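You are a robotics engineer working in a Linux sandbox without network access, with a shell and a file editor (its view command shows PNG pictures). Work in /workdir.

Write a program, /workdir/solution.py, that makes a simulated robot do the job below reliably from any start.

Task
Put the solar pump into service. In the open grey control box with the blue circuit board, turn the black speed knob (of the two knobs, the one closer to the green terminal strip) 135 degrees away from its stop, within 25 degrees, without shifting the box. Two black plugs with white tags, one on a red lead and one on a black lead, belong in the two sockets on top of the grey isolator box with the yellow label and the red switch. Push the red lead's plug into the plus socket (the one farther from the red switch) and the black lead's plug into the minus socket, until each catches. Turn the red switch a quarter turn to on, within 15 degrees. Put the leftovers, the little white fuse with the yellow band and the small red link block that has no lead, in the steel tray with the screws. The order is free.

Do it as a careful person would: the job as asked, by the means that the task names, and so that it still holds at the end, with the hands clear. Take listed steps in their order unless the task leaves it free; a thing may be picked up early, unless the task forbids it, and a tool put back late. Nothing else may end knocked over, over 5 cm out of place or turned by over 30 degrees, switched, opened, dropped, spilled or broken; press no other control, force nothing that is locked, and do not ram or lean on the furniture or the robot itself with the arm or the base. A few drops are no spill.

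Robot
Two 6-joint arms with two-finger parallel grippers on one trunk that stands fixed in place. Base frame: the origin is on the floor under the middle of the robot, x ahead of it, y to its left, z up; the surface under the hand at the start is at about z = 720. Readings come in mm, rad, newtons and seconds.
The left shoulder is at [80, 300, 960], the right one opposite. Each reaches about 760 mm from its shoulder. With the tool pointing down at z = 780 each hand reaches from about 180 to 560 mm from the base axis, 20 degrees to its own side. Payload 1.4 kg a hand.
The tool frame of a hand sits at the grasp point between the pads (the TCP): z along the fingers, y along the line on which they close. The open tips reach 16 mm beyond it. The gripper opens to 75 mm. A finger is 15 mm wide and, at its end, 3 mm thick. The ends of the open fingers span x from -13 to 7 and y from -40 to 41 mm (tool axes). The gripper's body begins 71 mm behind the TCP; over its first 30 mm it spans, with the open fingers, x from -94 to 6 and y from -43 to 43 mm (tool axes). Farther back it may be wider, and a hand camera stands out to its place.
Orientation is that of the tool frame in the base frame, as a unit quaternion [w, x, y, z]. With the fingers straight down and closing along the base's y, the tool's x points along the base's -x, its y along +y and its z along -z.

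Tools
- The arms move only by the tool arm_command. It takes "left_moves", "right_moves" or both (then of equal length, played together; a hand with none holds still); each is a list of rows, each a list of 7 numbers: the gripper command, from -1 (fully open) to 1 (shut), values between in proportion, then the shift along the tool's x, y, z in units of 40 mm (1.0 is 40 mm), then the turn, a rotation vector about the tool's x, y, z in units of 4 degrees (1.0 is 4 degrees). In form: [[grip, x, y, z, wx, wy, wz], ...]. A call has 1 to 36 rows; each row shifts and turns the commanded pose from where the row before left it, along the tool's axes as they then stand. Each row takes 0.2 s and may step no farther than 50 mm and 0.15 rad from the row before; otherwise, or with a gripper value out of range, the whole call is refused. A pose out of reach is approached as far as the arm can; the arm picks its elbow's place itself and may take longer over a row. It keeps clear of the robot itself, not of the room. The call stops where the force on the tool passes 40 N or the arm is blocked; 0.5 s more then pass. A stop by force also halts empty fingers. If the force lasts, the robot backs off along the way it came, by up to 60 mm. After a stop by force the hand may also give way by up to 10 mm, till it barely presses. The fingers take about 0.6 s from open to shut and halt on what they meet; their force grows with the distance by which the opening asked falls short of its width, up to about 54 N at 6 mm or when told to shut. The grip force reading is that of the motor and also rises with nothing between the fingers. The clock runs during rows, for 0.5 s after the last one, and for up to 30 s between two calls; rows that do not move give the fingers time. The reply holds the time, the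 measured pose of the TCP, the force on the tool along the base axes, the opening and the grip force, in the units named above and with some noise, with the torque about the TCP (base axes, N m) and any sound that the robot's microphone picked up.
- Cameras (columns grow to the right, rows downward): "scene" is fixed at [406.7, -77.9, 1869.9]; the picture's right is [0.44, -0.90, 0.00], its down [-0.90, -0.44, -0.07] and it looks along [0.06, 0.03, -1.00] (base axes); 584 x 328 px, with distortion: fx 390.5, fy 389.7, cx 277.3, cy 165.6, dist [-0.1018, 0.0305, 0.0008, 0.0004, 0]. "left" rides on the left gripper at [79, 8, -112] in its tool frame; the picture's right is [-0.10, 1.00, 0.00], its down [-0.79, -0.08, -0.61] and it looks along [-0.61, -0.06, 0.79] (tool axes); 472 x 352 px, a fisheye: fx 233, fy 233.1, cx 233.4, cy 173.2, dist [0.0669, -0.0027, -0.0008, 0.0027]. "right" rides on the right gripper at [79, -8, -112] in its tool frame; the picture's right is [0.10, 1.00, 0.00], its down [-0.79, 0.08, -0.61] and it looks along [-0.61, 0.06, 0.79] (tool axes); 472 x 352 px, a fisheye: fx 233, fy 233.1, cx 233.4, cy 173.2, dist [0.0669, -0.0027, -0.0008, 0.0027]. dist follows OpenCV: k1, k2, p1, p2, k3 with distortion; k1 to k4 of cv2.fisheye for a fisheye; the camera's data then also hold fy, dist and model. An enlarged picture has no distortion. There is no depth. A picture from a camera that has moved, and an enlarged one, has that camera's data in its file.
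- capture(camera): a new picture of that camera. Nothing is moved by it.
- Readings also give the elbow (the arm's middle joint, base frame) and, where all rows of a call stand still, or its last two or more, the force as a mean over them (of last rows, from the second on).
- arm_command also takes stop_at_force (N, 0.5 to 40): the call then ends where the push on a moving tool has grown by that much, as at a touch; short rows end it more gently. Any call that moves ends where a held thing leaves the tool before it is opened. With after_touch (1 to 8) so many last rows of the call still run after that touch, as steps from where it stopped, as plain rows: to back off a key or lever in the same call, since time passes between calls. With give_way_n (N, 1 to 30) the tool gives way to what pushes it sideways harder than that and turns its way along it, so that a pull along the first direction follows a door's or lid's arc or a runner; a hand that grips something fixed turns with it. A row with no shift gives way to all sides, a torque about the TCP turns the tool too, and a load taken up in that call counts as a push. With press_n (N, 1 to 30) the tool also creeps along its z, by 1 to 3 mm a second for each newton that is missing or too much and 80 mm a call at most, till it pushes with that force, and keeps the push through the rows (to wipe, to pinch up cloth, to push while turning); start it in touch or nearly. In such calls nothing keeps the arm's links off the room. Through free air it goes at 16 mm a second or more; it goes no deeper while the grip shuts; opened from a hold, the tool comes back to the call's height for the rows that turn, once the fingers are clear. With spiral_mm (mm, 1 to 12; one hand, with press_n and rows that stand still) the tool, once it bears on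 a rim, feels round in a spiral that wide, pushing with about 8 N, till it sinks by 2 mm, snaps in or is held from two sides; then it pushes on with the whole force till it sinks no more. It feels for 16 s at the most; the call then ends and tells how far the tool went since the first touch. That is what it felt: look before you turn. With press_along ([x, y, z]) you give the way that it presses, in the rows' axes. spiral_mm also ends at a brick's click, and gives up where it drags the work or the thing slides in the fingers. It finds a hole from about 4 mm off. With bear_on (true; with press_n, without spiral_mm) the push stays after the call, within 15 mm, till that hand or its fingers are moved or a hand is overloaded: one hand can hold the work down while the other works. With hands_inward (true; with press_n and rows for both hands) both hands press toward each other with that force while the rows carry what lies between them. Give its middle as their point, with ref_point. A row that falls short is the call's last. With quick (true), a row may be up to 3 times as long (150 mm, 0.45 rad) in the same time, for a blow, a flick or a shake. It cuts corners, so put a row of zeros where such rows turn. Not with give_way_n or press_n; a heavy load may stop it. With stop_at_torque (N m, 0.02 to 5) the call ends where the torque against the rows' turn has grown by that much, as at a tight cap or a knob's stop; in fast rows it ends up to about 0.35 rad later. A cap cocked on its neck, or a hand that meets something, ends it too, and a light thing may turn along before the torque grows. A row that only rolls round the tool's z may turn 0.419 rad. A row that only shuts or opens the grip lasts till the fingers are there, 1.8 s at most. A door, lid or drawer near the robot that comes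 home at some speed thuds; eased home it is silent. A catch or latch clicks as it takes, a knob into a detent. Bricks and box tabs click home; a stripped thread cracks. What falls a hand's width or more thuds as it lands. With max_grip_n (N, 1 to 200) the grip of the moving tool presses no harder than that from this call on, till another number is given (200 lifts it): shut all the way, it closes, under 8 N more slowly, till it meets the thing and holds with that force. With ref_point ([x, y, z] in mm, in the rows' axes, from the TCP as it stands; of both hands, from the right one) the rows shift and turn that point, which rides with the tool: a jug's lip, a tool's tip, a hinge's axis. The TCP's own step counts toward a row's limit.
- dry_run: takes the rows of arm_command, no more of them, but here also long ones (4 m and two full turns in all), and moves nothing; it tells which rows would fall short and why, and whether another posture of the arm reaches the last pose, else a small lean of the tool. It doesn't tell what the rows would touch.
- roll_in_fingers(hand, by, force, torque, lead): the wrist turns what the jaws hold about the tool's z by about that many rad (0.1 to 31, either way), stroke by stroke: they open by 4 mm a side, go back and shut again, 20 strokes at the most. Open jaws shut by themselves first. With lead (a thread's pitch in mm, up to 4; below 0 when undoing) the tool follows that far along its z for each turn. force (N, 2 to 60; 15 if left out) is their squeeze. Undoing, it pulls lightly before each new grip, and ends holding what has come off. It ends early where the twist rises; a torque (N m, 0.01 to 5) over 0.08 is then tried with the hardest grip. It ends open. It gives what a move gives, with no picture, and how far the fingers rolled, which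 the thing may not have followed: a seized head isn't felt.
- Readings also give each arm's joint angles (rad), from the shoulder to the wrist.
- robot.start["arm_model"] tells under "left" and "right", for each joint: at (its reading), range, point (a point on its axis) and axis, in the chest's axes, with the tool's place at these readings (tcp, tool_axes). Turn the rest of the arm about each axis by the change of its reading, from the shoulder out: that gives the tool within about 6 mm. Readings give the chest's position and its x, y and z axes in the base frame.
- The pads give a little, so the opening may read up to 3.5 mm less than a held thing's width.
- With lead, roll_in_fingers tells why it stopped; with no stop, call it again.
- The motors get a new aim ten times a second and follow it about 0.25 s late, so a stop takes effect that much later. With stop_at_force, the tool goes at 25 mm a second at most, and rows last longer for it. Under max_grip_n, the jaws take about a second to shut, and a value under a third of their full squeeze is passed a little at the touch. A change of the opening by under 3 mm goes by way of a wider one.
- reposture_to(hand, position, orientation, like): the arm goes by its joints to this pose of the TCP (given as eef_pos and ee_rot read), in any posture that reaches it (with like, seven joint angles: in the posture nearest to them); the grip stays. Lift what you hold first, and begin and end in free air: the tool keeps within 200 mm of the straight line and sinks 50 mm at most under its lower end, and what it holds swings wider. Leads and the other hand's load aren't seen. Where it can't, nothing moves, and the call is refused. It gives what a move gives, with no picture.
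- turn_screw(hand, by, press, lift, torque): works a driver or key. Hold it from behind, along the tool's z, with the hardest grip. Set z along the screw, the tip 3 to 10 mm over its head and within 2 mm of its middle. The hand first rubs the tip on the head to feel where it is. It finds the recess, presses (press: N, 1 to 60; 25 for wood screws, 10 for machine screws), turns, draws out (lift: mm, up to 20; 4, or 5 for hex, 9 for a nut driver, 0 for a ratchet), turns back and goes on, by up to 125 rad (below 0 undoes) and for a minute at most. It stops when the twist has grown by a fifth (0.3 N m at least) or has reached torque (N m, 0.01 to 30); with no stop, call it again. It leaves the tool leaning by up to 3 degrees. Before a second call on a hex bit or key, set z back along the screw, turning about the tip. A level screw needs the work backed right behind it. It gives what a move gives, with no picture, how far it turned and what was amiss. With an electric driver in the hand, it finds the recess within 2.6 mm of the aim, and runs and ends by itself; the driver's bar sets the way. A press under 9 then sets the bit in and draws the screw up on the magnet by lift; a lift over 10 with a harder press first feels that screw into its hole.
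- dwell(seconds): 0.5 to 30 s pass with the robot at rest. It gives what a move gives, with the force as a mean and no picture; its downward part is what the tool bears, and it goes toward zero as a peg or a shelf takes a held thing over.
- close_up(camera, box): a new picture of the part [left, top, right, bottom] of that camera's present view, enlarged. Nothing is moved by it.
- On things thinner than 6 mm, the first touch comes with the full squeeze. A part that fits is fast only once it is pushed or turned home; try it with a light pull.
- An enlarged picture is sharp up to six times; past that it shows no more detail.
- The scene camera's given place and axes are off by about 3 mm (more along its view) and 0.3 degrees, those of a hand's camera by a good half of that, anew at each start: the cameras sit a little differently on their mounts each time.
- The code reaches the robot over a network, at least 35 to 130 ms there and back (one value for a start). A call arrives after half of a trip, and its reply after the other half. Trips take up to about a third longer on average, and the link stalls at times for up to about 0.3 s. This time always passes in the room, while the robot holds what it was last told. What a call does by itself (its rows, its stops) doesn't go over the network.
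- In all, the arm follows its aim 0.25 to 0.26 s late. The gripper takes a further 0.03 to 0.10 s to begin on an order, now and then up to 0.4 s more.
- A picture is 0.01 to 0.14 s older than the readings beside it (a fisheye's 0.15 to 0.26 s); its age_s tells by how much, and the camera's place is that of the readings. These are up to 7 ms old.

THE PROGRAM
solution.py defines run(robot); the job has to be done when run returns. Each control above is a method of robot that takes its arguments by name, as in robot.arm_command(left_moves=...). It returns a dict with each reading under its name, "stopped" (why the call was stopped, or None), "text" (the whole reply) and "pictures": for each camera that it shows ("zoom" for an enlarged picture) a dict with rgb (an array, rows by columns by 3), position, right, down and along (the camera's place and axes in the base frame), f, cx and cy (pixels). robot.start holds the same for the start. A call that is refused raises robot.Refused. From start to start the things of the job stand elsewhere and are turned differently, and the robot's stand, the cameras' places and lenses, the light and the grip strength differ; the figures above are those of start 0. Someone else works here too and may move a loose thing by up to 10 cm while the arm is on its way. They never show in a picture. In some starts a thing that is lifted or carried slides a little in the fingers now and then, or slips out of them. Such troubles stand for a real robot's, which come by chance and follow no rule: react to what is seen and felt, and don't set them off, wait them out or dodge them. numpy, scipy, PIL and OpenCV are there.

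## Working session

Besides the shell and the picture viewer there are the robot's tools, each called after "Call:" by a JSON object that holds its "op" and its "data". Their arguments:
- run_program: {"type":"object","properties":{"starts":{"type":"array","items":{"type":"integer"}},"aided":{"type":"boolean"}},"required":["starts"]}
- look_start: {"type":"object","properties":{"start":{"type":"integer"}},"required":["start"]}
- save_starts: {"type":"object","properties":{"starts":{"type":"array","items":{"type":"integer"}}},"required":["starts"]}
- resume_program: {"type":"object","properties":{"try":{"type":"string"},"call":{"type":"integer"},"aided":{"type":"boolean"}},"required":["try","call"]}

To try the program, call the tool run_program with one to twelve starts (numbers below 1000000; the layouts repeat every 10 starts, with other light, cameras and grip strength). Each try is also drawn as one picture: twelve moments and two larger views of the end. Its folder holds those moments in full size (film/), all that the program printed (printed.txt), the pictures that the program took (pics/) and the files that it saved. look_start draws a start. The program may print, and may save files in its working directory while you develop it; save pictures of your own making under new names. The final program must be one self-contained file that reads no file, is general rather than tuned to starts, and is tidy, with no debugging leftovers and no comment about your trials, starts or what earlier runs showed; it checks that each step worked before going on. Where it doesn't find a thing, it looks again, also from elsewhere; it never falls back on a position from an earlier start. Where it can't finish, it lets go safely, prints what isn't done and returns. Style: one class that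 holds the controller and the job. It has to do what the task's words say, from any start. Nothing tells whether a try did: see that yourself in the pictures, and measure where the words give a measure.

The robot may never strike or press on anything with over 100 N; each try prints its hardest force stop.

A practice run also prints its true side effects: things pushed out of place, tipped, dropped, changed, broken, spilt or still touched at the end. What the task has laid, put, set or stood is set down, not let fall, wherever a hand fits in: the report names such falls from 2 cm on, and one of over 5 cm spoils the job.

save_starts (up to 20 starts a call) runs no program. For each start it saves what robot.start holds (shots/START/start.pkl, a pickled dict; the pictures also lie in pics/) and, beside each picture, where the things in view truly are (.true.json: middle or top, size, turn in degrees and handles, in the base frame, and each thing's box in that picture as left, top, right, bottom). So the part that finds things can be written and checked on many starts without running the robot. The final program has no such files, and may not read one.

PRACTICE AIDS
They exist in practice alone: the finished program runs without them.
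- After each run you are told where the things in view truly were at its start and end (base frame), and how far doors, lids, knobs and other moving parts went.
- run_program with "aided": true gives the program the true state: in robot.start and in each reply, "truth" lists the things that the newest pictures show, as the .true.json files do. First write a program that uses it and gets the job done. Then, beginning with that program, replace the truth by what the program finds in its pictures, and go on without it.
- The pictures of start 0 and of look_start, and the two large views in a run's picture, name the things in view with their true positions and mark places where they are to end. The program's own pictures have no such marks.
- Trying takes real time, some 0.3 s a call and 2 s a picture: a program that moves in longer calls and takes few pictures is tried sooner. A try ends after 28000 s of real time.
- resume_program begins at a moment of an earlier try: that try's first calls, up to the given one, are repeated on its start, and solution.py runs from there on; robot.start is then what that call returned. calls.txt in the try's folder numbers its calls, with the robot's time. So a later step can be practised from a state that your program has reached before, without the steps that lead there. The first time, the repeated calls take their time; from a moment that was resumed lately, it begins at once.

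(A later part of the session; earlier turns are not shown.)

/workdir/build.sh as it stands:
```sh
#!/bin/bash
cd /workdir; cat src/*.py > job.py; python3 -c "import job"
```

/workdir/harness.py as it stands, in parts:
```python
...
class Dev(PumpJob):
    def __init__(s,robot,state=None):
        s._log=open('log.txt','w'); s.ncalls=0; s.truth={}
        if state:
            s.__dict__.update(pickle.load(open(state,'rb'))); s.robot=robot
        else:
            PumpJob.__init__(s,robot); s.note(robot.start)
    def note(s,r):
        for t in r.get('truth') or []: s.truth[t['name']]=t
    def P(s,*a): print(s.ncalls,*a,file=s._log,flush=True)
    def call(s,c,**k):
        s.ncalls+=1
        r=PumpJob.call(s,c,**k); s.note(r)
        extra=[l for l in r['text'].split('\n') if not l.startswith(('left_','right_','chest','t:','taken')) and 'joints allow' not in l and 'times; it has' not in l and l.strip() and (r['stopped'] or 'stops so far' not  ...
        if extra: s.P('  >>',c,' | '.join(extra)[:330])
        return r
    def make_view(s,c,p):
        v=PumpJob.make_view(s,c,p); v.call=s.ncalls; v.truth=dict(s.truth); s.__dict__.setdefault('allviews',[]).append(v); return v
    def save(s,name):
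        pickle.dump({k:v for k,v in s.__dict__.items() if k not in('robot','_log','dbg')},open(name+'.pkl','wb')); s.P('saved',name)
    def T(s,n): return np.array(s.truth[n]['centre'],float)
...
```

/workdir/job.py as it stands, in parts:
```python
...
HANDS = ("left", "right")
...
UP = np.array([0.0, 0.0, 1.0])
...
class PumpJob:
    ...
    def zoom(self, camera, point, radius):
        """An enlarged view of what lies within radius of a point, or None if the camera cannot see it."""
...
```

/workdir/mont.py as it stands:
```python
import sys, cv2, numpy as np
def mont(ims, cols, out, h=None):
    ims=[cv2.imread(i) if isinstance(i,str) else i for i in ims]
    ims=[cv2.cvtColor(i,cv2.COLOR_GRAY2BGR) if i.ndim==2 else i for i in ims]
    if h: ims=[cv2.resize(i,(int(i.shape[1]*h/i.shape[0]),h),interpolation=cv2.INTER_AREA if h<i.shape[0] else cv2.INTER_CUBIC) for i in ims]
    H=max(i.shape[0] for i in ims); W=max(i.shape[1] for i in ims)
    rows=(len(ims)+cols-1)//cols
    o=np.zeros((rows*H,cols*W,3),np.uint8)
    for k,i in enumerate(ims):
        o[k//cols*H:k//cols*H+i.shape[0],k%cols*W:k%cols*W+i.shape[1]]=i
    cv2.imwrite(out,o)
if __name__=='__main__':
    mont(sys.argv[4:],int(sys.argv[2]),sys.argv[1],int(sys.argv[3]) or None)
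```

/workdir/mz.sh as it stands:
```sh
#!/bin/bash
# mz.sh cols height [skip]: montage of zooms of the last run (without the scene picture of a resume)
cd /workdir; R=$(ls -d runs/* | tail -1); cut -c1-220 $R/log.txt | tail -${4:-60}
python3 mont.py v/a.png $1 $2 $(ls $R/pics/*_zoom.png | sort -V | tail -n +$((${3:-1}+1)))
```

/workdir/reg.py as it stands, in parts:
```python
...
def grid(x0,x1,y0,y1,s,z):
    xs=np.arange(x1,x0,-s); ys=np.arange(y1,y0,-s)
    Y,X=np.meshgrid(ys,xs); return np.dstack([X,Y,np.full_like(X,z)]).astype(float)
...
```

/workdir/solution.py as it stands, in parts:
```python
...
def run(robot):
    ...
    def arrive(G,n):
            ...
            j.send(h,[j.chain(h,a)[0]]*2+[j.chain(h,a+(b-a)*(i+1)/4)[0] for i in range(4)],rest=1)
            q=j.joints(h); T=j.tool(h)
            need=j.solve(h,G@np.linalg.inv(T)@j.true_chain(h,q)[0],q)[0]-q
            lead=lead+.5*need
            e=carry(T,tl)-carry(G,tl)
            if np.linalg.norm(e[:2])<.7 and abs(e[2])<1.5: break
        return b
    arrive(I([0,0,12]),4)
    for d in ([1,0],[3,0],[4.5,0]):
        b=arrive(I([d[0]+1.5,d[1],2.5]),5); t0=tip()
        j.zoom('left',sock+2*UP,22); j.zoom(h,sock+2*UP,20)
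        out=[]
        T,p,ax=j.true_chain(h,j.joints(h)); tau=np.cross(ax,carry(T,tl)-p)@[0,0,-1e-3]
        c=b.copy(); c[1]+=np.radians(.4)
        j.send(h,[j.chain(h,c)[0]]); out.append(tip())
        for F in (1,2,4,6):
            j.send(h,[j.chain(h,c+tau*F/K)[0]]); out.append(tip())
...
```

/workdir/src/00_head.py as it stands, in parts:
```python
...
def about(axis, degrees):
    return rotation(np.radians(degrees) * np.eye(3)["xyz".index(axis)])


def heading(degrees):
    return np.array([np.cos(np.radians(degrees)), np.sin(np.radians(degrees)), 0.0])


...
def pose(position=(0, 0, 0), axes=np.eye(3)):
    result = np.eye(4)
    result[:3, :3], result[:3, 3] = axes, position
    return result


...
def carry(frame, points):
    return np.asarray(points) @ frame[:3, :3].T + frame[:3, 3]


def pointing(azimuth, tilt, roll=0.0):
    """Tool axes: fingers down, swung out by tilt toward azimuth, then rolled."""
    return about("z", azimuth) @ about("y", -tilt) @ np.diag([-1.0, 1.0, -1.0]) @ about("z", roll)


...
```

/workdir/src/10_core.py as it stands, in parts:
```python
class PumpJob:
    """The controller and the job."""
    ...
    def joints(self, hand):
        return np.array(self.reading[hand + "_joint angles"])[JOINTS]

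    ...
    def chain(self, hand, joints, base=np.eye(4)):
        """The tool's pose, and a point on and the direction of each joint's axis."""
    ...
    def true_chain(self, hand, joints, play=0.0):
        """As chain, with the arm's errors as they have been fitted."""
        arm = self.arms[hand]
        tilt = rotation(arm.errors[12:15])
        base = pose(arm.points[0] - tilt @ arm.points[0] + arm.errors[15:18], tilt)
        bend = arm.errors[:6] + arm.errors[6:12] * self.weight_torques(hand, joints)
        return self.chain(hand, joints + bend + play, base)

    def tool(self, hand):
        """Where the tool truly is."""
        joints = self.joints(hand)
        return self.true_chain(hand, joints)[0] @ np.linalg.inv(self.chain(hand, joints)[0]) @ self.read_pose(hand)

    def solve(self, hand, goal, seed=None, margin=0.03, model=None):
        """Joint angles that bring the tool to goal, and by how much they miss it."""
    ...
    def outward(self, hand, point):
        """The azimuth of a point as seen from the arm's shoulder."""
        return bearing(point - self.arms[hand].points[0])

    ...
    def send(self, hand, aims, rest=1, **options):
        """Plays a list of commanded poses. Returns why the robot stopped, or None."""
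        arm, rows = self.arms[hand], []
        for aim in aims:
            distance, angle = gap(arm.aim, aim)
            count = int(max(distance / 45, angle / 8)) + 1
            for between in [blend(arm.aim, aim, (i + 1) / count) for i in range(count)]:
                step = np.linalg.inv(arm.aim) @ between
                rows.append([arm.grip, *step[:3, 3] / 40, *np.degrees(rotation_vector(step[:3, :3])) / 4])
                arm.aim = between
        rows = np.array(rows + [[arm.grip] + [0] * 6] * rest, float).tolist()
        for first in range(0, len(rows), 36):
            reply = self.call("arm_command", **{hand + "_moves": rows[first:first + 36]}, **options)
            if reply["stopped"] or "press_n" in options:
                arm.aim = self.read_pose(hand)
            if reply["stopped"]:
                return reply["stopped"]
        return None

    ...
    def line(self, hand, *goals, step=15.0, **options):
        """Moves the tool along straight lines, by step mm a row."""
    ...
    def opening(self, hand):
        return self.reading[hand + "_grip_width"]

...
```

View /workdir/v/a.png

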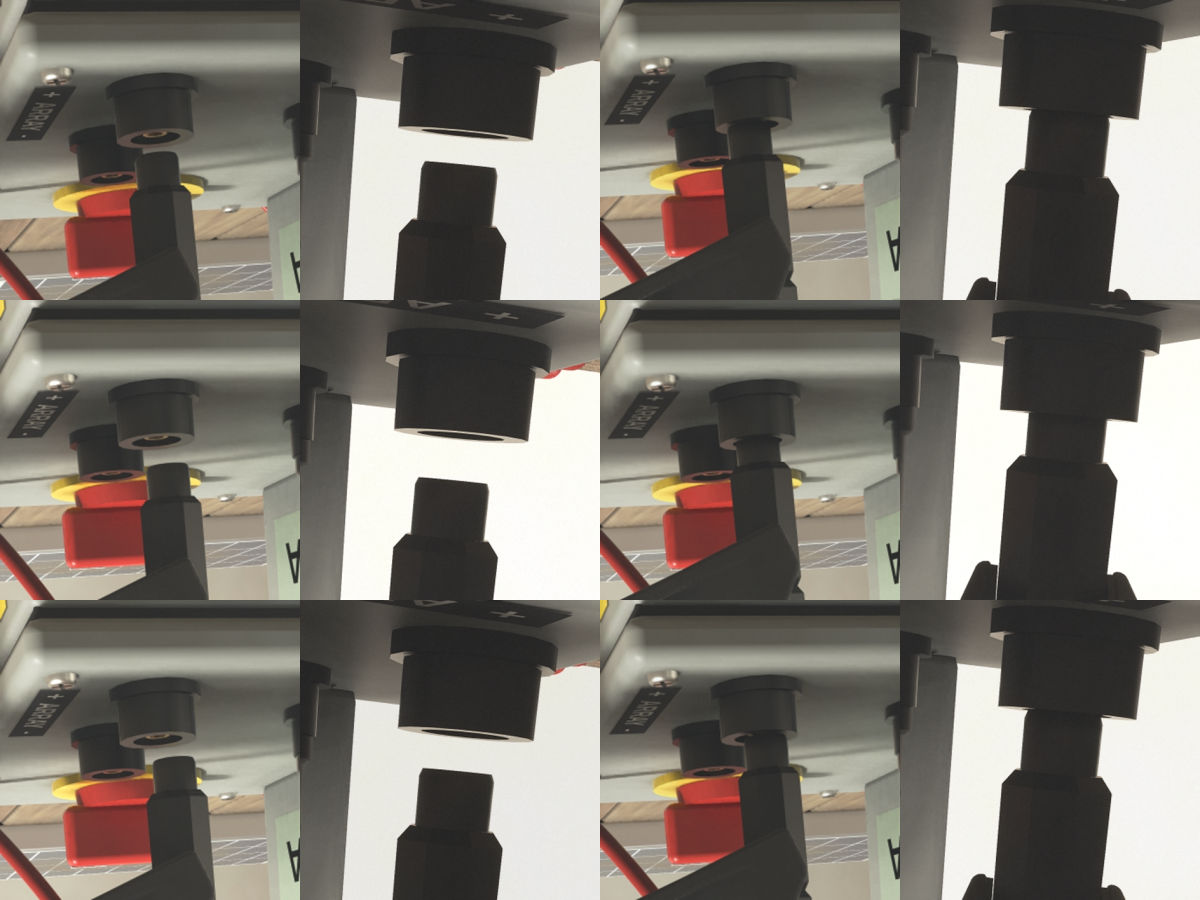

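```bash
cd /workdir && python3 - <<'EOF'
s=open('harness.py').read()
s=s.replace("def __init__(s,robot,state=None):","def __init__(s,robot,state=None,at=None):")
s=s.replace("s.robot=robot\n        else:","""s.robot=robot
            if at:
                s.ncalls=at; s.reading=robot.start
                for h in HANDS: s.arms[h].aim,s.arms[h].grip=s.trace[at][h]
        else:""")
s=s.replace("    def make_view(s,c,p):","""    def mark(s): s.__dict__.setdefault('trace',{})[s.ncalls]={h:(s.arms[h].aim.copy(),s.arms[h].grip) for h in HANDS}
    def make_view(s,c,p):""")
s=s.replace("        s.ncalls+=1\n        r=PumpJob.call(s,c,**k); s.note(r)\n","        s.ncalls+=1\n        r=PumpJob.call(s,c,**k); s.note(r); s.mark()\n")
s=s.replace("    def save(s,name):\n","    def send(s,*a,**k):\n        r=PumpJob.send(s,*a,**k); s.mark(); return r\n    def save(s,name):\n")
open('harness.py','w').write(s)
s=open('solution.py').read()
a=s.index("    for d in ([1,0]")
s=s[:a]+'''    for d in ([2.4,0],[2.2,.3],[2.7,0],[2.4,-.3]):
        b=arrive(I([d[0]+1.5,d[1],2.5]),5); t0=tip()
        out=[]
        T,p,ax=j.true_chain(h,j.joints(h)); tau=np.cross(ax,carry(T,tl)-p)@[0,0,-1e-3]
        c=b.copy(); c[1]+=np.radians(.4)
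        j.send(h,[j.chain(h,c)[0]]); out.append(tip())
        for F in (1,2,4,6):
            j.send(h,[j.chain(h,c+tau*F/K)[0]]); out.append(tip())
        j.P(d,t0,*out,j.reading[h+'_force'])
        if out[-1][2]-out[0][2]<-3.3: break
        j.line(h,I([*tip()[:2],16]),step=8)
    j.zoom('left',sock+2*UP,22); j.zoom(h,sock+2*UP,20)
    for F in (10,14,18,22,28):
        c=j.solve(h,I([*tip()[:2],tip()[2]]),j.joints(h))[0]
        Fs=list(np.arange(8,F+.1,2))+[F]*2+list(np.arange(F-4,4,-4))+[4]
        s=j.send(h,[j.chain(h,c+tau*f/K)[0] for f in Fs]); j.P(F,tip(),j.reading[h+'_force'],j.reading['t'])
        j.zoom('left',sock+2*UP,22); j.zoom(h,sock+2*UP,20)
    j.save('grid')
'''
open('solution.py','w').write(s)
EOF
```

```text
(no output)
```

Call:
{"op": "resume_program", "data": {"try": "runs/008_start1", "call": 237, "aided": true}}

```text
start 1: the program ran to its end; ended at 339 s after 38 calls; force stops 0; side effects: plug plus is still touched; picture: runs/014_start1/film.png
truly, at the start (base frame, mm): plus array plug middle [469.0, -21.0, 729.0], turned 0.0 degrees; array isolator box middle [730.0, -230.0, 780.0], turned -90.0 degrees; minus array plug middle [501.0, 220.0, 729.0], turned 171.0 degrees; isolator switch middle [715.0, -278.0, 794.0], turned to 0.0 degrees (shut 0.0, open 90.0); yellow-banded suspect fuse middle [410.0, -25.0, 725.0], turned -167.0 degrees; screw tray middle [222.0, -135.0, 728.0], turned -124.0 degrees; tank sensor link middle [264.0, -30.0, 727.0], turned -90.0 degrees; knurled cover screw middle [229.0, -144.0, 728.0], turned -76.0 degrees; knurled cover screw middle [210.0, -131.0, 728.0], turned -76.0 degrees; knurled cover screw middle [248.0, -157.0, 728.0], turned -76.0 degrees; knurled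 cover screw middle [190.0, -118.0, 728.0], turned -76.0 degrees; black array lead middle [467.0, 582.0, 723.0]; battery gland nut middle [559.0, 366.0, 767.0], turned to 0.0 degrees (shut 0.0, open 180.0); solar gland nut middle [552.0, 342.0, 767.0], turned to 0.0 degrees (shut 0.0, open 180.0); pump gland nut middle [542.0, 308.0, 767.0], turned to 0.0 degrees (shut 0.0, open 180.0); sensor gland nut middle [539.0, 276.0, 767.0], turned to 0.0 degrees (shut 0.0, open 180.0)
truly, at the end (base frame, mm): speed knob middle [642.0, 239.0, 773.0], turned to 109.9 degrees (shut 0.0, open 270.0); plus array plug middle [684.0, -149.0, 831.0], turned 108.0 degrees; array isolator box middle [730.0, -230.0, 780.0], turned -90.0 degrees; minus array plug middle [501.0, 220.0, 729.0], turned 171.0 degrees; isolator switch middle [715.0, -278.0, 794.0], turned to 0.9 degrees (shut 0.0, open 90.0); screw tray middle [222.0, -135.0, 728.0], turned -124.0 degrees; tank sensor link middle [264.0, -30.0, 727.0], turned -90.0 degrees; fuse carrier middle [748.0, -175.0, 799.0], turned -90.0 degrees; terminal screwdriver middle [597.0, -187.0, 732.0], turned 2.0 degrees; red array lead middle [626.0, -281.0, 773.0]; ballpoint pen middle [671.0, 88.0, 733.0], turned -88.0 degrees; control box cover middle [734.0, 78.0, 731.0], turned -101.0 degrees; timer knob middle [674.0, 233.0, 773.0], turned to 0.0 degrees (shut 0.0, open 270.0); black test lead middle [705.0, -396.0, 727.0]; black test probe middle [692.0, -448.0, 726.0], turned -90.0 degrees; sensor gland nut middle [539.0, 276.0, 767.0], turned to 0.0 degrees (shut 0.0, open 180.0)
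truly, parts that move: isolator switch turns from 0 (shut) to 90 (open) degrees: 0 at the start, 0 to 0.9 on the way, 0.9 at the end; battery gland nut turns from 0 (shut) to 180 (open) degrees: 0 at the start, 0 to 0 on the way, 0 at the end; solar gland nut turns from 0 (shut) to 180 (open) degrees: 0 at the start, 0 to 0 on the way, 0 at the end; pump gland nut turns from 0 (shut) to 180 (open) degrees: 0 at the start, 0 to 0 on the way, 0 at the end; sensor gland nut turns from 0 (shut) to 180 (open) degrees: 0 at the start, 0 to 0 on the way, 0 at the end; speed knob turns from 0 (shut) to 270 (open) degrees: 109.9 at the start, 109.9 to 109.9 on the way, 109.9 at the end; timer knob turns from 0 (shut) to 270 (open) degrees: 0 at the start, 0 to 0 on the way, 0 at the end
```

```bash
cd /workdir && ./mz.sh 6 220
```

```text
237 (array([ 0.3,  1.1,  0.8,  0.3,  0.8, -0.5]), np.float64(0.002811276682895833))
250 [2.4, 0] [ 4.  -0.5  1.1] [ 2.  -0.5 -2.6] [ 1.7 -0.3 -3.1] [ 1.6 -0.2 -3.1] [ 1.4 -0.2 -4.4] [ 0.7 -0.3 -4.9] [-1.4, -0.6, 8.9]
258 [2.2, 0.3] [3.3 0.1 2. ] [ 2.3  0.6 -2.8] [ 2.1  0.8 -3.4] [ 2.   0.7 -3.9] [ 1.4  0.5 -5.2] [ 1.   0.2 -7. ] [1.4, 0.2, 5.5]
261 10 [ 1.4 -0.8 -6.6] [0.4, -0.4, 3.5] 323.4
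264 14 [ 1.4 -1.5 -7.2] [-2.7, -1.3, 4.6] 326.7
267 18 [ 1.6 -1.3 -8. ] [-2.6, -0.9, 3.4] 330.8
270 22 [ 1.6 -0.2 -9. ] [-4.1, -0.6, 4.8] 335.6
273   >> arm_command stops so far: 1 | stopped in row 13 (right hand): the arm was blocked; the commanded pose is now the measured one
273 28 [ -3.9  -1.1 -10.5] [-20.3, -5.5, 9.0] 338.8
275 saved grid
```

View /workdir/v/a.png

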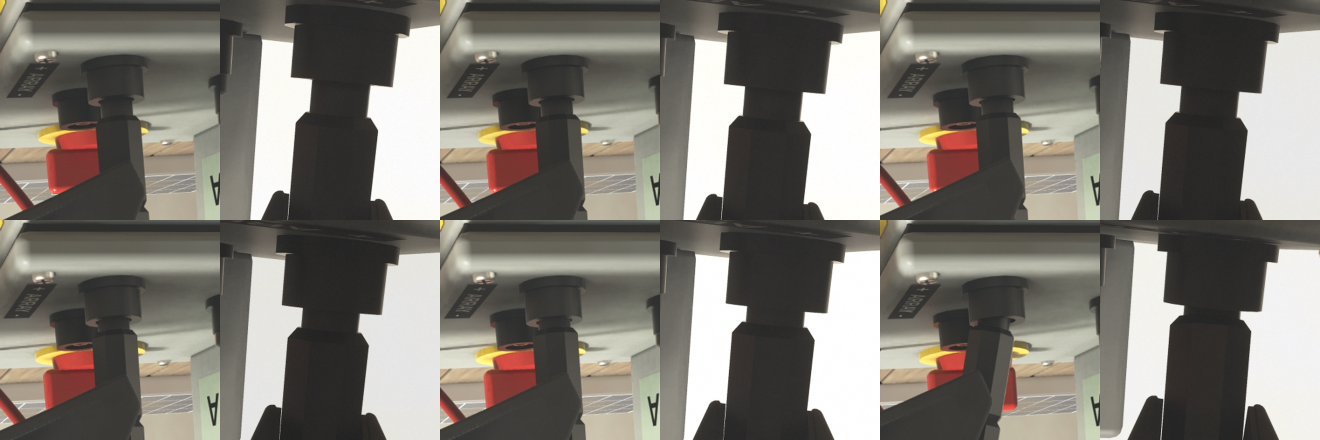

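```bash
cd /workdir && cat > solution.py <<'EOF'
import sys; sys.path.insert(0,'/workdir')
from harness import *
def run(robot):
    j=Dev(robot,'/workdir/runs/014_start1/grid.pkl',260); h='right'; arm=j.arms[h]
    np.set_printoptions(precision=1)
    K=np.array([80,80,80,10,10,10.])
    th=68; tl=np.array([-1,0,10.])+32*np.array([np.sin(np.radians(th)),0,np.cos(np.radians(th))])
    sock=np.array([682.9,-150.9,793]); az=j.outward(h,sock); R=pointing(az,th); Rz=about('z',az)
    I=lambda d: pose(sock+Rz@d-R@tl,R)
    tip=lambda: Rz.T@(carry(j.tool(h),tl)-sock)
    T,p,ax=j.true_chain(h,j.joints(h)); tau=np.cross(ax,carry(T,tl)-p)@[0,0,-1e-3]; j.P(tau*100, np.cross(ax,carry(T,tl)-p)@heading(az)/10)
    for F in range(6,36,2):
        c=j.solve(h,I([2.3,.5,tip()[2]+.3*F]),j.joints(h))[0]
        s=j.send(h,[j.chain(h,c+tau*F/K)[0]],rest=0)
        j.P(F,tip(),'dq',np.degrees(j.joints(h)-c),'F',Rz.T@j.reading[h+'_force'],'M',Rz.T@j.reading[h+'_wrist_torque']*10,j.opening(h))
        if F%4==2: j.zoom('left',sock+8*UP,26)
        if s or 'click' in j.reading['text']: break
    j.zoom('left',sock+8*UP,26); j.zoom(h,sock+2*UP,20)
    j.save('grid')
EOF
```

```text
(no output)
```

Call:
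{"op": "resume_program", "data": {"try": "runs/014_start1", "call": 260, "aided": true}}

```text
start 1: the program ran to its end; ended at 324 s after 5 calls; force stops 0; side effects: plug plus is still touched; picture: runs/015_start1/film.png
truly, at the start (base frame, mm): plus array plug middle [469.0, -21.0, 729.0], turned 0.0 degrees; array isolator box middle [730.0, -230.0, 780.0], turned -90.0 degrees; minus array plug middle [501.0, 220.0, 729.0], turned 171.0 degrees; isolator switch middle [715.0, -278.0, 794.0], turned to 0.0 degrees (shut 0.0, open 90.0); yellow-banded suspect fuse middle [410.0, -25.0, 725.0], turned -167.0 degrees; screw tray middle [222.0, -135.0, 728.0], turned -124.0 degrees; tank sensor link middle [264.0, -30.0, 727.0], turned -90.0 degrees; knurled cover screw middle [229.0, -144.0, 728.0], turned -76.0 degrees; knurled cover screw middle [210.0, -131.0, 728.0], turned -76.0 degrees; knurled cover screw middle [248.0, -157.0, 728.0], turned -76.0 degrees; knurled cover screw middle [190.0, -118.0, 728.0], turned -76.0 degrees; black array lead middle [467.0, 582.0, 723.0]; battery gland nut middle [559.0, 366.0, 767.0], turned to 0.0 degrees (shut 0.0, open 180.0); solar gland nut middle [552.0, 342.0, 767.0], turned to 0.0 degrees (shut 0.0, open 180.0); pump gland nut middle [542.0, 308.0, 767.0], turned to 0.0 degrees (shut 0.0, open 180.0); sensor gland nut middle [539.0, 276.0, 767.0], turned to 0.0 degrees (shut 0.0, open 180.0)
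truly, at the end (base frame, mm): speed knob middle [642.0, 239.0, 773.0], turned to 109.9 degrees (shut 0.0, open 270.0); plus array plug middle [689.0, -148.0, 835.0], turned 107.0 degrees; array isolator box middle [730.0, -230.0, 780.0], turned -90.0 degrees; minus array plug middle [501.0, 220.0, 729.0], turned 171.0 degrees; isolator switch middle [715.0, -278.0, 794.0], turned to 0.9 degrees (shut 0.0, open 90.0); screw tray middle [222.0, -135.0, 728.0], turned -124.0 degrees; tank sensor link middle [264.0, -30.0, 727.0], turned -90.0 degrees; fuse carrier middle [748.0, -175.0, 799.0], turned -90.0 degrees; red array lead middle [632.0, -277.0, 775.0]; terminal screwdriver middle [597.0, -187.0, 732.0], turned 2.0 degrees; ballpoint pen middle [671.0, 88.0, 733.0], turned -88.0 degrees; control box cover middle [734.0, 78.0, 731.0], turned -101.0 degrees; timer knob middle [674.0, 233.0, 773.0], turned to 0.0 degrees (shut 0.0, open 270.0); black test lead middle [705.0, -396.0, 727.0]; black test probe middle [692.0, -448.0, 726.0], turned -90.0 degrees; sensor gland nut middle [539.0, 276.0, 767.0], turned to 0.0 degrees (shut 0.0, open 180.0)
truly, parts that move: isolator switch turns from 0 (shut) to 90 (open) degrees: 0 at the start, 0 to 0.9 on the way, 0.9 at the end; battery gland nut turns from 0 (shut) to 180 (open) degrees: 0 at the start, 0 to 0 on the way, 0 at the end; solar gland nut turns from 0 (shut) to 180 (open) degrees: 0 at the start, 0 to 0 on the way, 0 at the end; pump gland nut turns from 0 (shut) to 180 (open) degrees: 0 at the start, 0 to 0 on the way, 0 at the end; sensor gland nut turns from 0 (shut) to 180 (open) degrees: 0 at the start, 0 to 0 on the way, 0 at the end; speed knob turns from 0 (shut) to 270 (open) degrees: 109.9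 at the start, 109.9 to 109.9 on the way, 109.9 at the end; timer knob turns from 0 (shut) to 270 (open) degrees: 0 at the start, 0 to 0 on the way, 0 at the end
```

```bash
cd /workdir && ./mz.sh 5 220
```

```text
260 [ 0.1 63.1 41.4 21.4 -0.1  0. ] [ -0.  -17.2 -32.2 -16.9  -0.    0. ]
261 6 [ 1.  -0.7 -6.8] dq [-0.  -0.   0.1  0.4  0.3  0. ] F [2.2 0.6 4.5] M [-0.1 -0.4 -0.7] 15.7
263   >> arm_command stops so far: 1 | stopped in row 1 (right hand): the arm was blocked; the commanded pose is now the measured one
263 8 [ 2.5 -1.5 -4.1] dq [-0.  -0.   0.1 -0.3  0.4  0. ] F [-0.4  0.2  0. ] M [ 0.4 -0.4  0.4] 15.7
265 saved grid
```

View /workdir/v/a.png

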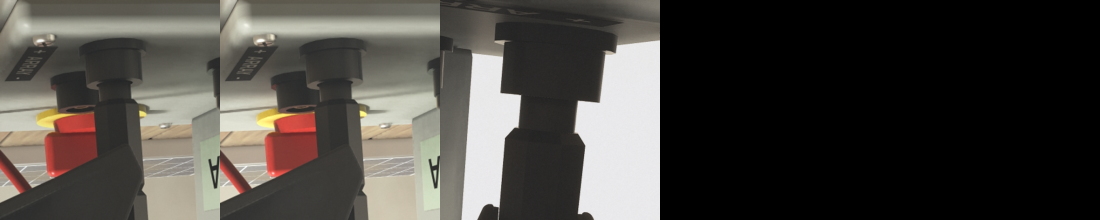

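```bash
cd /workdir && sed -i 's/if reply\["stopped"\] or "press_n" in options:/if reply["stopped"]:/' src/10_core.py && ./build.sh && python3 - <<'EOF'
s=open('solution.py').read()
s=s.replace("s=j.send(h,[j.chain(h,c+tau*F/K)[0]],rest=0)","s=j.send(h,[j.chain(h,c+tau*F/K)[0]],rest=1,press_n=min(30,F),press_along=(arm.aim[:3,:3].T@-UP).tolist())")
open('solution.py','w').write(s)
EOF
```

```text
(no output)
```

Call:
{"op": "resume_program", "data": {"try": "runs/014_start1", "call": 260, "aided": true}}

```text
start 1: the program ran to its end; ended at 324 s after 5 calls; force stops 0; side effects: plug plus is still touched; picture: runs/016_start1/film.png
truly, at the start (base frame, mm): plus array plug middle [469.0, -21.0, 729.0], turned 0.0 degrees; array isolator box middle [730.0, -230.0, 780.0], turned -90.0 degrees; minus array plug middle [501.0, 220.0, 729.0], turned 171.0 degrees; isolator switch middle [715.0, -278.0, 794.0], turned to 0.0 degrees (shut 0.0, open 90.0); yellow-banded suspect fuse middle [410.0, -25.0, 725.0], turned -167.0 degrees; screw tray middle [222.0, -135.0, 728.0], turned -124.0 degrees; tank sensor link middle [264.0, -30.0, 727.0], turned -90.0 degrees; knurled cover screw middle [229.0, -144.0, 728.0], turned -76.0 degrees; knurled cover screw middle [210.0, -131.0, 728.0], turned -76.0 degrees; knurled cover screw middle [248.0, -157.0, 728.0], turned -76.0 degrees; knurled cover screw middle [190.0, -118.0, 728.0], turned -76.0 degrees; black array lead middle [467.0, 582.0, 723.0]; battery gland nut middle [559.0, 366.0, 767.0], turned to 0.0 degrees (shut 0.0, open 180.0); solar gland nut middle [552.0, 342.0, 767.0], turned to 0.0 degrees (shut 0.0, open 180.0); pump gland nut middle [542.0, 308.0, 767.0],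 turned to 0.0 degrees (shut 0.0, open 180.0); sensor gland nut middle [539.0, 276.0, 767.0], turned to 0.0 degrees (shut 0.0, open 180.0)
truly, at the end (base frame, mm): plus array plug middle [689.0, -148.0, 834.0], turned 107.0 degrees; array isolator box middle [730.0, -230.0, 780.0], turned -90.0 degrees; minus array plug middle [501.0, 220.0, 729.0], turned 171.0 degrees; isolator switch middle [715.0, -278.0, 794.0], turned to 0.9 degrees (shut 0.0, open 90.0); screw tray middle [222.0, -135.0, 728.0], turned -124.0 degrees; tank sensor link middle [264.0, -30.0, 727.0], turned -90.0 degrees; fuse carrier middle [748.0, -175.0, 799.0], turned -90.0 degrees; red array lead middle [632.0, -277.0, 775.0]; terminal screwdriver middle [597.0, -187.0, 732.0], turned 2.0 degrees; ballpoint pen middle [671.0, 88.0, 733.0], turned -88.0 degrees; P+ fork lug middle [526.0, -147.0, 723.0], turned -159.0 degrees; control box cover middle [734.0, 78.0, 731.0], turned -101.0 degrees; black test lead middle [705.0, -396.0, 727.0]; black test probe middle [692.0, -448.0, 726.0], turned -90.0 degrees; pump control box middle [696.0, 301.0, 759.0], turned -102.0 degrees; pump gland nut middle [542.0, 308.0, 767.0], turned to 0.0 degrees (shut 0.0, open 180.0)
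truly, parts that move: isolator switch turns from 0 (shut) to 90 (open) degrees: 0 at the start, 0 to 0.9 on the way, 0.9 at the end; battery gland nut turns from 0 (shut) to 180 (open) degrees: 0 at the start, 0 to 0 on the way, 0 at the end; solar gland nut turns from 0 (shut) to 180 (open) degrees: 0 at the start, 0 to 0 on the way, 0 at the end; pump gland nut turns from 0 (shut) to 180 (open) degrees: 0 at the start, 0 to 0 on the way, 0 at the end; sensor gland nut turns from 0 (shut) to 180 (open) degrees: 0 at the start, 0 to 0 on the way, 0 at the end
```

```bash
cd /workdir && ./mz.sh 5 220
```

```text
260 [ 0.1 63.1 41.4 21.4 -0.1  0. ] [ -0.  -17.2 -32.2 -16.9  -0.    0. ]
261 6 [ 1.  -0.3 -7.1] dq [-0.   0.1  0.2  0.1  0.3  0. ] F [ 1.5 -0.1  6. ] M [ 0.1  0.2 -0.1] 15.7
263   >> arm_command stops so far: 1 | stopped in row 2 (right hand): the arm was blocked; the commanded pose is now the measured one
263 8 [ 2.8 -1.3 -5. ] dq [-0.   0.2  0.2 -0.7  0.4  0. ] F [ 0.5 -1.3  1.1] M [-0.3 -0.   0.8] 15.7
265 saved grid
```

View /workdir/v/a.png

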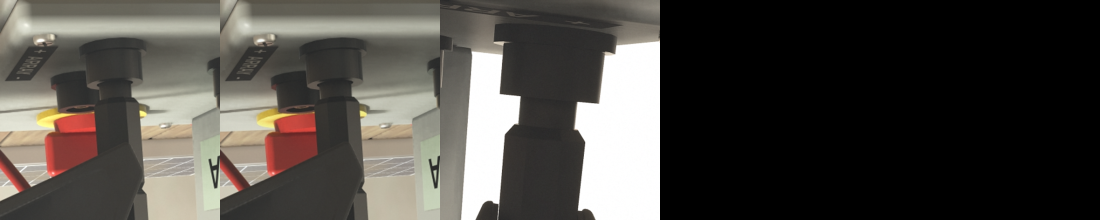

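```bash
cd /workdir && python3 - <<'EOF'
s=open('solution.py').read()
a=s.index("    for F in range(6,36,2)")
s=s[:a]+'''    def cmd(F,Fx=0,Fy=0,rx=0,ry=0,rz=0,z=None):
        P=sock+Rz@[2.3,.5,z]; W=Rz@about('x',rx)@about('y',ry)@about('z',rz)@Rz.T@R
        c=j.solve(h,pose(P-W@tl,W),j.joints(h))[0]; T,p,ax=j.true_chain(h,c)
        return j.chain(h,c+np.cross(ax,P-p)@(Rz@[Fx,Fy,-F])*1e-3/K)[0]
    def rep(tag):
        j.P(tag,tip(),'F',Rz.T@j.reading[h+'_force'],'M',Rz.T@j.reading[h+'_wrist_torque']*10,j.opening(h)); j.zoom('left',sock+8*UP,26)
    A=np.arange(24)*np.pi/4
    z=tip()[2]+1.5; j.send(h,[cmd(5,Fx=3*np.sin(a),Fy=2*np.cos(a),z=z) for a in A]+[cmd(4,z=z)]); rep('force wiggle')
    z=tip()[2]+1.5; j.send(h,[cmd(5,rx=2.5*np.sin(a),ry=2.5*np.cos(a),z=z) for a in A]+[cmd(4,z=z)]); rep('tilt wiggle')
    z=tip()[2]+1.5; j.send(h,[cmd(5,rz=5*np.sin(a),z=z) for a in A]+[cmd(4,z=z)]); rep('twist wiggle')
    for F in (12,18,22):
        z=tip()[2]+1.5; j.send(h,[cmd(4+(F-4)*min(1,a/3),rx=2*np.sin(a),ry=2*np.cos(a),z=z) for a in A]+[cmd(4,z=z)]); rep(f'tilt wiggle {F}')
    j.zoom(h,sock+2*UP,20)
    j.save('grid')
'''
open('solution.py','w').write(s)
EOF
```

```text
(no output)
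```

Call:
{"op": "resume_program", "data": {"try": "runs/014_start1", "call": 260, "aided": true}}

```text
start 1: the program ran to its end; ended at 360 s after 13 calls; force stops 0; side effects: plug plus is still touched; picture: runs/017_start1/film.png
truly, at the start (base frame, mm): plus array plug middle [469.0, -21.0, 729.0], turned 0.0 degrees; array isolator box middle [730.0, -230.0, 780.0], turned -90.0 degrees; minus array plug middle [501.0, 220.0, 729.0], turned 171.0 degrees; isolator switch middle [715.0, -278.0, 794.0], turned to 0.0 degrees (shut 0.0, open 90.0); yellow-banded suspect fuse middle [410.0, -25.0, 725.0], turned -167.0 degrees; screw tray middle [222.0, -135.0, 728.0], turned -124.0 degrees; tank sensor link middle [264.0, -30.0, 727.0], turned -90.0 degrees; knurled cover screw middle [229.0, -144.0, 728.0], turned -76.0 degrees; knurled cover screw middle [210.0, -131.0, 728.0], turned -76.0 degrees; knurled cover screw middle [248.0, -157.0, 728.0], turned -76.0 degrees; knurled cover screw middle [190.0, -118.0, 728.0], turned -76.0 degrees; black array lead middle [467.0, 582.0, 723.0]; battery gland nut middle [559.0, 366.0, 767.0], turned to 0.0 degrees (shut 0.0, open 180.0); solar gland nut middle [552.0, 342.0, 767.0], turned to 0.0 degrees (shut 0.0, open 180.0); pump gland nut middle [542.0, 308.0, 767.0], turned to 0.0 degrees (shut 0.0, open 180.0); sensor gland nut middle [539.0, 276.0, 767.0], turned to 0.0 degrees (shut 0.0, open 180.0)
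truly, at the end (base frame, mm): plus array plug middle [687.0, -148.0, 829.0], turned 107.0 degrees; array isolator box middle [730.0, -230.0, 780.0], turned -90.0 degrees; minus array plug middle [501.0, 220.0, 729.0], turned 171.0 degrees; isolator switch middle [715.0, -278.0, 794.0], turned to 0.9 degrees (shut 0.0, open 90.0); screw tray middle [222.0, -135.0, 728.0], turned -124.0 degrees; tank sensor link middle [264.0, -30.0, 727.0], turned -90.0 degrees; fuse carrier middle [748.0, -175.0, 799.0], turned -90.0 degrees; terminal screwdriver middle [597.0, -187.0, 732.0], turned 3.0 degrees; red array lead middle [630.0, -278.0, 773.0]; ballpoint pen middle [671.0, 88.0, 733.0], turned -88.0 degrees; P+ fork lug middle [526.0, -147.0, 723.0], turned -158.0 degrees; control box cover middle [734.0, 78.0, 731.0], turned -101.0 degrees; black test lead middle [705.0, -396.0, 727.0]; black test probe middle [692.0, -448.0, 726.0], turned -90.0 degrees; pump control box middle [696.0, 301.0, 759.0], turned -102.0 degrees; pump gland nut middle [542.0, 308.0, 767.0], turned to 0.0 degrees (shut 0.0, open 180.0)
truly, parts that move: isolator switch turns from 0 (shut) to 90 (open) degrees: 0 at the start, 0 to 0.9 on the way, 0.9 at the end; battery gland nut turns from 0 (shut) to 180 (open) degrees: 0 at the start, 0 to 0 on the way, 0 at the end; solar gland nut turns from 0 (shut) to 180 (open) degrees: 0 at the start, 0 to 0 on the way, 0 at the end; pump gland nut turns from 0 (shut) to 180 (open) degrees: 0 at the start, 0 to 0 on the way, 0 at the end; sensor gland nut turns from 0 (shut) to 180 (open) degrees: 0 at the start, 0 to 0 on the way, 0 at the end
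```

```bash
cd /workdir && ./mz.sh 4 260
```

```text
260 [ 0.1 63.1 41.4 21.4 -0.1  0. ] [ -0.  -17.2 -32.2 -16.9  -0.    0. ]
261 force wiggle [ 1.5  0.2 -5.8] F [3.7 0.  2. ] M [-0.1 -0.3  0.1] 15.7
263 tilt wiggle [ 1.6 -2.1 -6.4] F [ 3.8 -0.1  4.2] M [-0.6  0.6 -1. ] 15.7
265 twist wiggle [ 1.7 -1.5 -7.2] F [1.6 1.  3.9] M [ 0.   0.1 -0.7] 15.7
267 tilt wiggle 12 [ 1.5 -1.6 -8.3] F [-0.8  0.7  3.9] M [-1.2 -1.4 -0.4] 15.7
269   >> arm_command heard: snap
269 tilt wiggle 18 [  1.7  -1.  -10.4] F [-1.7  0.1  2.8] M [-1.2 -1.3 -0.2] 15.7
271 tilt wiggle 22 [  1.   -0.5 -11.9] F [-2.2  0.4  2.6] M [-0.5 -1.  -0.1] 15.7
273 saved grid
```

View /workdir/v/a.png

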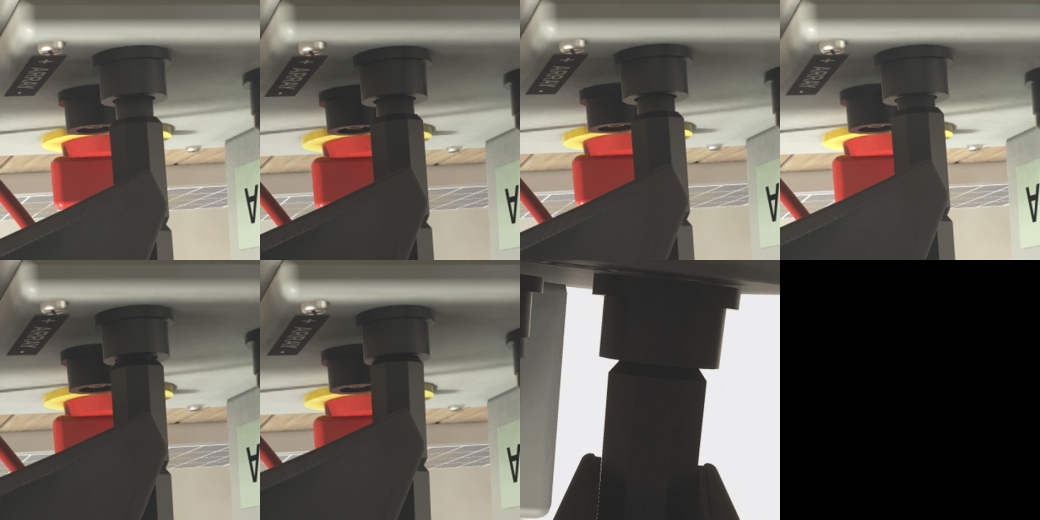

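```bash
cd /workdir && cat > solution.py <<'EOF'
import sys; sys.path.insert(0,'/workdir')
from harness import *
def run(robot):
    j=Dev(robot,'/workdir/runs/014_start1/grid.pkl',260); h='right'; arm=j.arms[h]
    np.set_printoptions(precision=1)
    K=np.array([80,80,80,10,10,10.]); band=np.radians([0.2, 0.62, 0.45, 0.45, 0.3, 0.28])
    th=68; tl=np.array([-1,0,10.])+32*np.array([np.sin(np.radians(th)),0,np.cos(np.radians(th))])
    sock=np.array([682.9,-150.9,793]); az=j.outward(h,sock); R=pointing(az,th); Rz=about('z',az); sock=sock+Rz@[2.3,.5,-2.4]
    tip=lambda: Rz.T@(carry(j.tool(h),tl)-sock)
    def I(d,rx=0,ry=0):
        W=Rz@about('x',rx)@about('y',ry)@Rz.T@R; return pose(sock+Rz@d-W@tl,W)
    off=np.radians([0,0,-.3,-.5,.1,0])
    def cmd(d,F,rx=0,ry=0):
        c=j.solve(h,I(d,rx,ry),j.joints(h))[0]; T,p,ax=j.true_chain(h,c)
        return j.chain(h,c+off+np.cross(ax,carry(T,tl)-p)@(Rz@F)*1e-3/K)[0]
    side=np.array([1,1,1,1,1,1.]); lead=np.radians([.25,.7,.25,-.1,.3,.25])
    def arrive(G,n):
        nonlocal lead
        tq=j.solve(h,G,j.joints(h))[0]
        for k in range(n):
            a=tq-side*(np.radians(1.3)*np.array([.6,.8,.8,1.2,1,1])+band); b=tq+lead
            j.send(h,[j.chain(h,a)[0]]*2+[j.chain(h,a+(b-a)*(i+1)/4)[0] for i in range(4)],rest=1)
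            q=j.joints(h); T=j.tool(h)
            need=j.solve(h,G@np.linalg.inv(T)@j.true_chain(h,q)[0],q)[0]-q
            lead=lead+.5*need
            e=carry(T,tl)-carry(G,tl)
            if np.linalg.norm(e[:2])<.7 and abs(e[2])<1.5: break
        return b
    A=np.arange(16)*np.pi/4
    def out():
        t=tip(); j.send(h,[cmd(t+[0,0,3],[0,0,3],2*np.sin(a),2*np.cos(a)) for a in A[:8]]); j.line(h,I([*tip()[:2],18]),step=8); j.line(h,I([-3,0,15],0,12))
    out()
    for e in ([0,0],[2,0],[-2,0],[0,2],[0,-2],[2,2],[-2,-2],[0,3],[3,-3]):
        e=np.array([*e,0.]); log=[]
        b=arrive(I(e+[-2,0,4],0,12),4); log.append(tip())
        j.send(h,[cmd(e+[-3,0,z],[0,0,-f],0,12) for z,f in ((2,0),(0,.5),(0,1.5),(0,2))]); log.append(tip())
        j.zoom('left',sock+5*UP,22)
        j.send(h,[cmd(e+[min(0,-3+a),0,-1],[min(2.5,a*.4),.8*np.sin(a),-3],0,12) for a in A]); log.append(tip())
        j.zoom('left',sock+5*UP,22)
        t=tip()
        j.send(h,[cmd(t*[1,1,0]+[0,0,-1.5],[2.5*(1-a/A[-1]),.8*np.sin(a),-4],0,12*(1-a/A[-1])) for a in A]); log.append(tip())
        t=tip()
        j.send(h,[cmd(t+[0,0,1],[0,0,-6],2*np.sin(a),2*np.cos(a)) for a in A]+[cmd(t+[0,0,1],[0,0,-3])]); log.append(tip())
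        j.zoom('left',sock+5*UP,22)
        j.P(e[:2],*log)
        out()
    j.save('grid')
EOF
```

```text
(no output)
```

Call:
{"op": "resume_program", "data": {"try": "runs/014_start1", "call": 260, "aided": true}}

```text
start 1: the program ran to its end; ended at 557 s after 121 calls; force stops 0; side effects: plug plus is still touched; picture: runs/018_start1/film.png
truly, at the start (base frame, mm): plus array plug middle [469.0, -21.0, 729.0], turned 0.0 degrees; array isolator box middle [730.0, -230.0, 780.0], turned -90.0 degrees; minus array plug middle [501.0, 220.0, 729.0], turned 171.0 degrees; isolator switch middle [715.0, -278.0, 794.0], turned to 0.0 degrees (shut 0.0, open 90.0); yellow-banded suspect fuse middle [410.0, -25.0, 725.0], turned -167.0 degrees; screw tray middle [222.0, -135.0, 728.0], turned -124.0 degrees; tank sensor link middle [264.0, -30.0, 727.0], turned -90.0 degrees; knurled cover screw middle [229.0, -144.0, 728.0], turned -76.0 degrees; knurled cover screw middle [210.0, -131.0, 728.0], turned -76.0 degrees; knurled cover screw middle [248.0, -157.0, 728.0], turned -76.0 degrees; knurled cover screw middle [190.0, -118.0, 728.0], turned -76.0 degrees; black array lead middle [467.0, 582.0, 723.0]; battery gland nut middle [559.0, 366.0, 767.0], turned to 0.0 degrees (shut 0.0, open 180.0); solar gland nut middle [552.0, 342.0, 767.0], turned to 0.0 degrees (shut 0.0, open 180.0); pump gland nut middle [542.0, 308.0, 767.0], turned to 0.0 degrees (shut 0.0, open 180.0); sensor gland nut middle [539.0, 276.0, 767.0], turned to 0.0 degrees (shut 0.0, open 180.0)
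truly, at the end (base frame, mm): plus array plug middle [691.0, -144.0, 844.0], turned 108.0 degrees; array isolator box middle [730.0, -230.0, 780.0], turned -90.0 degrees; minus array plug middle [501.0, 220.0, 729.0], turned 171.0 degrees; isolator switch middle [715.0, -278.0, 794.0], turned to 0.9 degrees (shut 0.0, open 90.0); screw tray middle [222.0, -135.0, 728.0], turned -124.0 degrees; tank sensor link middle [264.0, -30.0, 727.0], turned -90.0 degrees; fuse carrier middle [748.0, -175.0, 799.0], turned -90.0 degrees; red array lead middle [644.0, -275.0, 779.0]; terminal screwdriver middle [596.0, -187.0, 732.0], turned 3.0 degrees; ballpoint pen middle [671.0, 88.0, 733.0], turned -88.0 degrees; control box cover middle [734.0, 78.0, 731.0], turned -101.0 degrees; P+ fork lug middle [523.0, -149.0, 723.0], turned -158.0 degrees; black test lead middle [705.0, -396.0, 727.0]; black test probe middle [692.0, -449.0, 726.0], turned -89.0 degrees; pump control box middle [696.0, 301.0, 759.0], turned -102.0 degrees; pump gland nut middle [542.0, 308.0, 767.0], turned to 0.0 degrees (shut 0.0, open 180.0)
truly, parts that move: isolator switch turns from 0 (shut) to 90 (open) degrees: 0 at the start, 0 to 0.9 on the way, 0.9 at the end; battery gland nut turns from 0 (shut) to 180 (open) degrees: 0 at the start, 0 to 0 on the way, 0 at the end; solar gland nut turns from 0 (shut) to 180 (open) degrees: 0 at the start, 0 to 0 on the way, 0 at the end; pump gland nut turns from 0 (shut) to 180 (open) degrees: 0 at the start, 0 to 0 on the way, 0 at the end; sensor gland nut turns from 0 (shut) to 180 (open) degrees: 0 at the start, 0 to 0 on the way, 0 at the end
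```

```bash
cd /workdir && ./mz.sh 9 150
```

```text
274 [0. 0.] [-1.  -0.4  5.4] [-4.5 -0.7 -0.4] [-0.2 -3.1 -1.5] [-0.6 -3.7 -4.2] [-0.1 -2.4 -4. ]
286 [2. 0.] [0.4 0.5 4.6] [-2.9 -0.1 -0.6] [ 0.3 -2.9 -2.4] [-0.4 -3.6 -4.2] [-0.1 -2.5 -4. ]
297 [-2.  0.] [-4.1 -0.5  2.7] [-5.3 -0.3 -0.4] [-0.2 -2.7 -1.1] [-0.4 -3.6 -4.3] [ 0.1 -3.1 -3.8]
311 [0. 2.] [-0.9  0.   5.2] [-3.4  1.6 -0.5] [ 0.2 -1.6 -2. ] [ 0.2 -3.4 -4.2] [ 0.3 -2.1 -4.4]
325 [ 0. -2.] [-1.4 -1.3  5.1] [-4.6 -1.4 -0.3] [ 0.5 -2.9 -2.2] [ 0.2 -3.4 -4.4] [ 0.5 -1.8 -4.4]
339 [2. 2.] [0.6 1.9 4. ] [-1.7  2.1 -0.1] [ 0.8 -1.3 -2.4] [ 0.3 -2.9 -4.3] [ 0.8 -2.3 -4.4]
351 [-2. -2.] [-3.9 -2.4  3.9] [-4.9 -2.3 -0.1] [-0.  -3.1 -0.9] [ 0.4 -3.2 -4.1] [ 0.7 -2.2 -4.5]
365 [0. 3.] [-3.   3.   2.2] [-3.3  2.8 -0. ] [ 0.8 -1.  -2.2] [ 0.6 -2.8 -4.4] [ 0.9 -2.  -4.3]
378 [ 3. -3.] [ 1.5 -3.   5.3] [-0.9 -1.8 -0.1] [ 1.2 -2.9 -2.5] [ 0.9 -2.9 -4.3] [ 1.1 -1.7 -4.6]
381 saved grid
```

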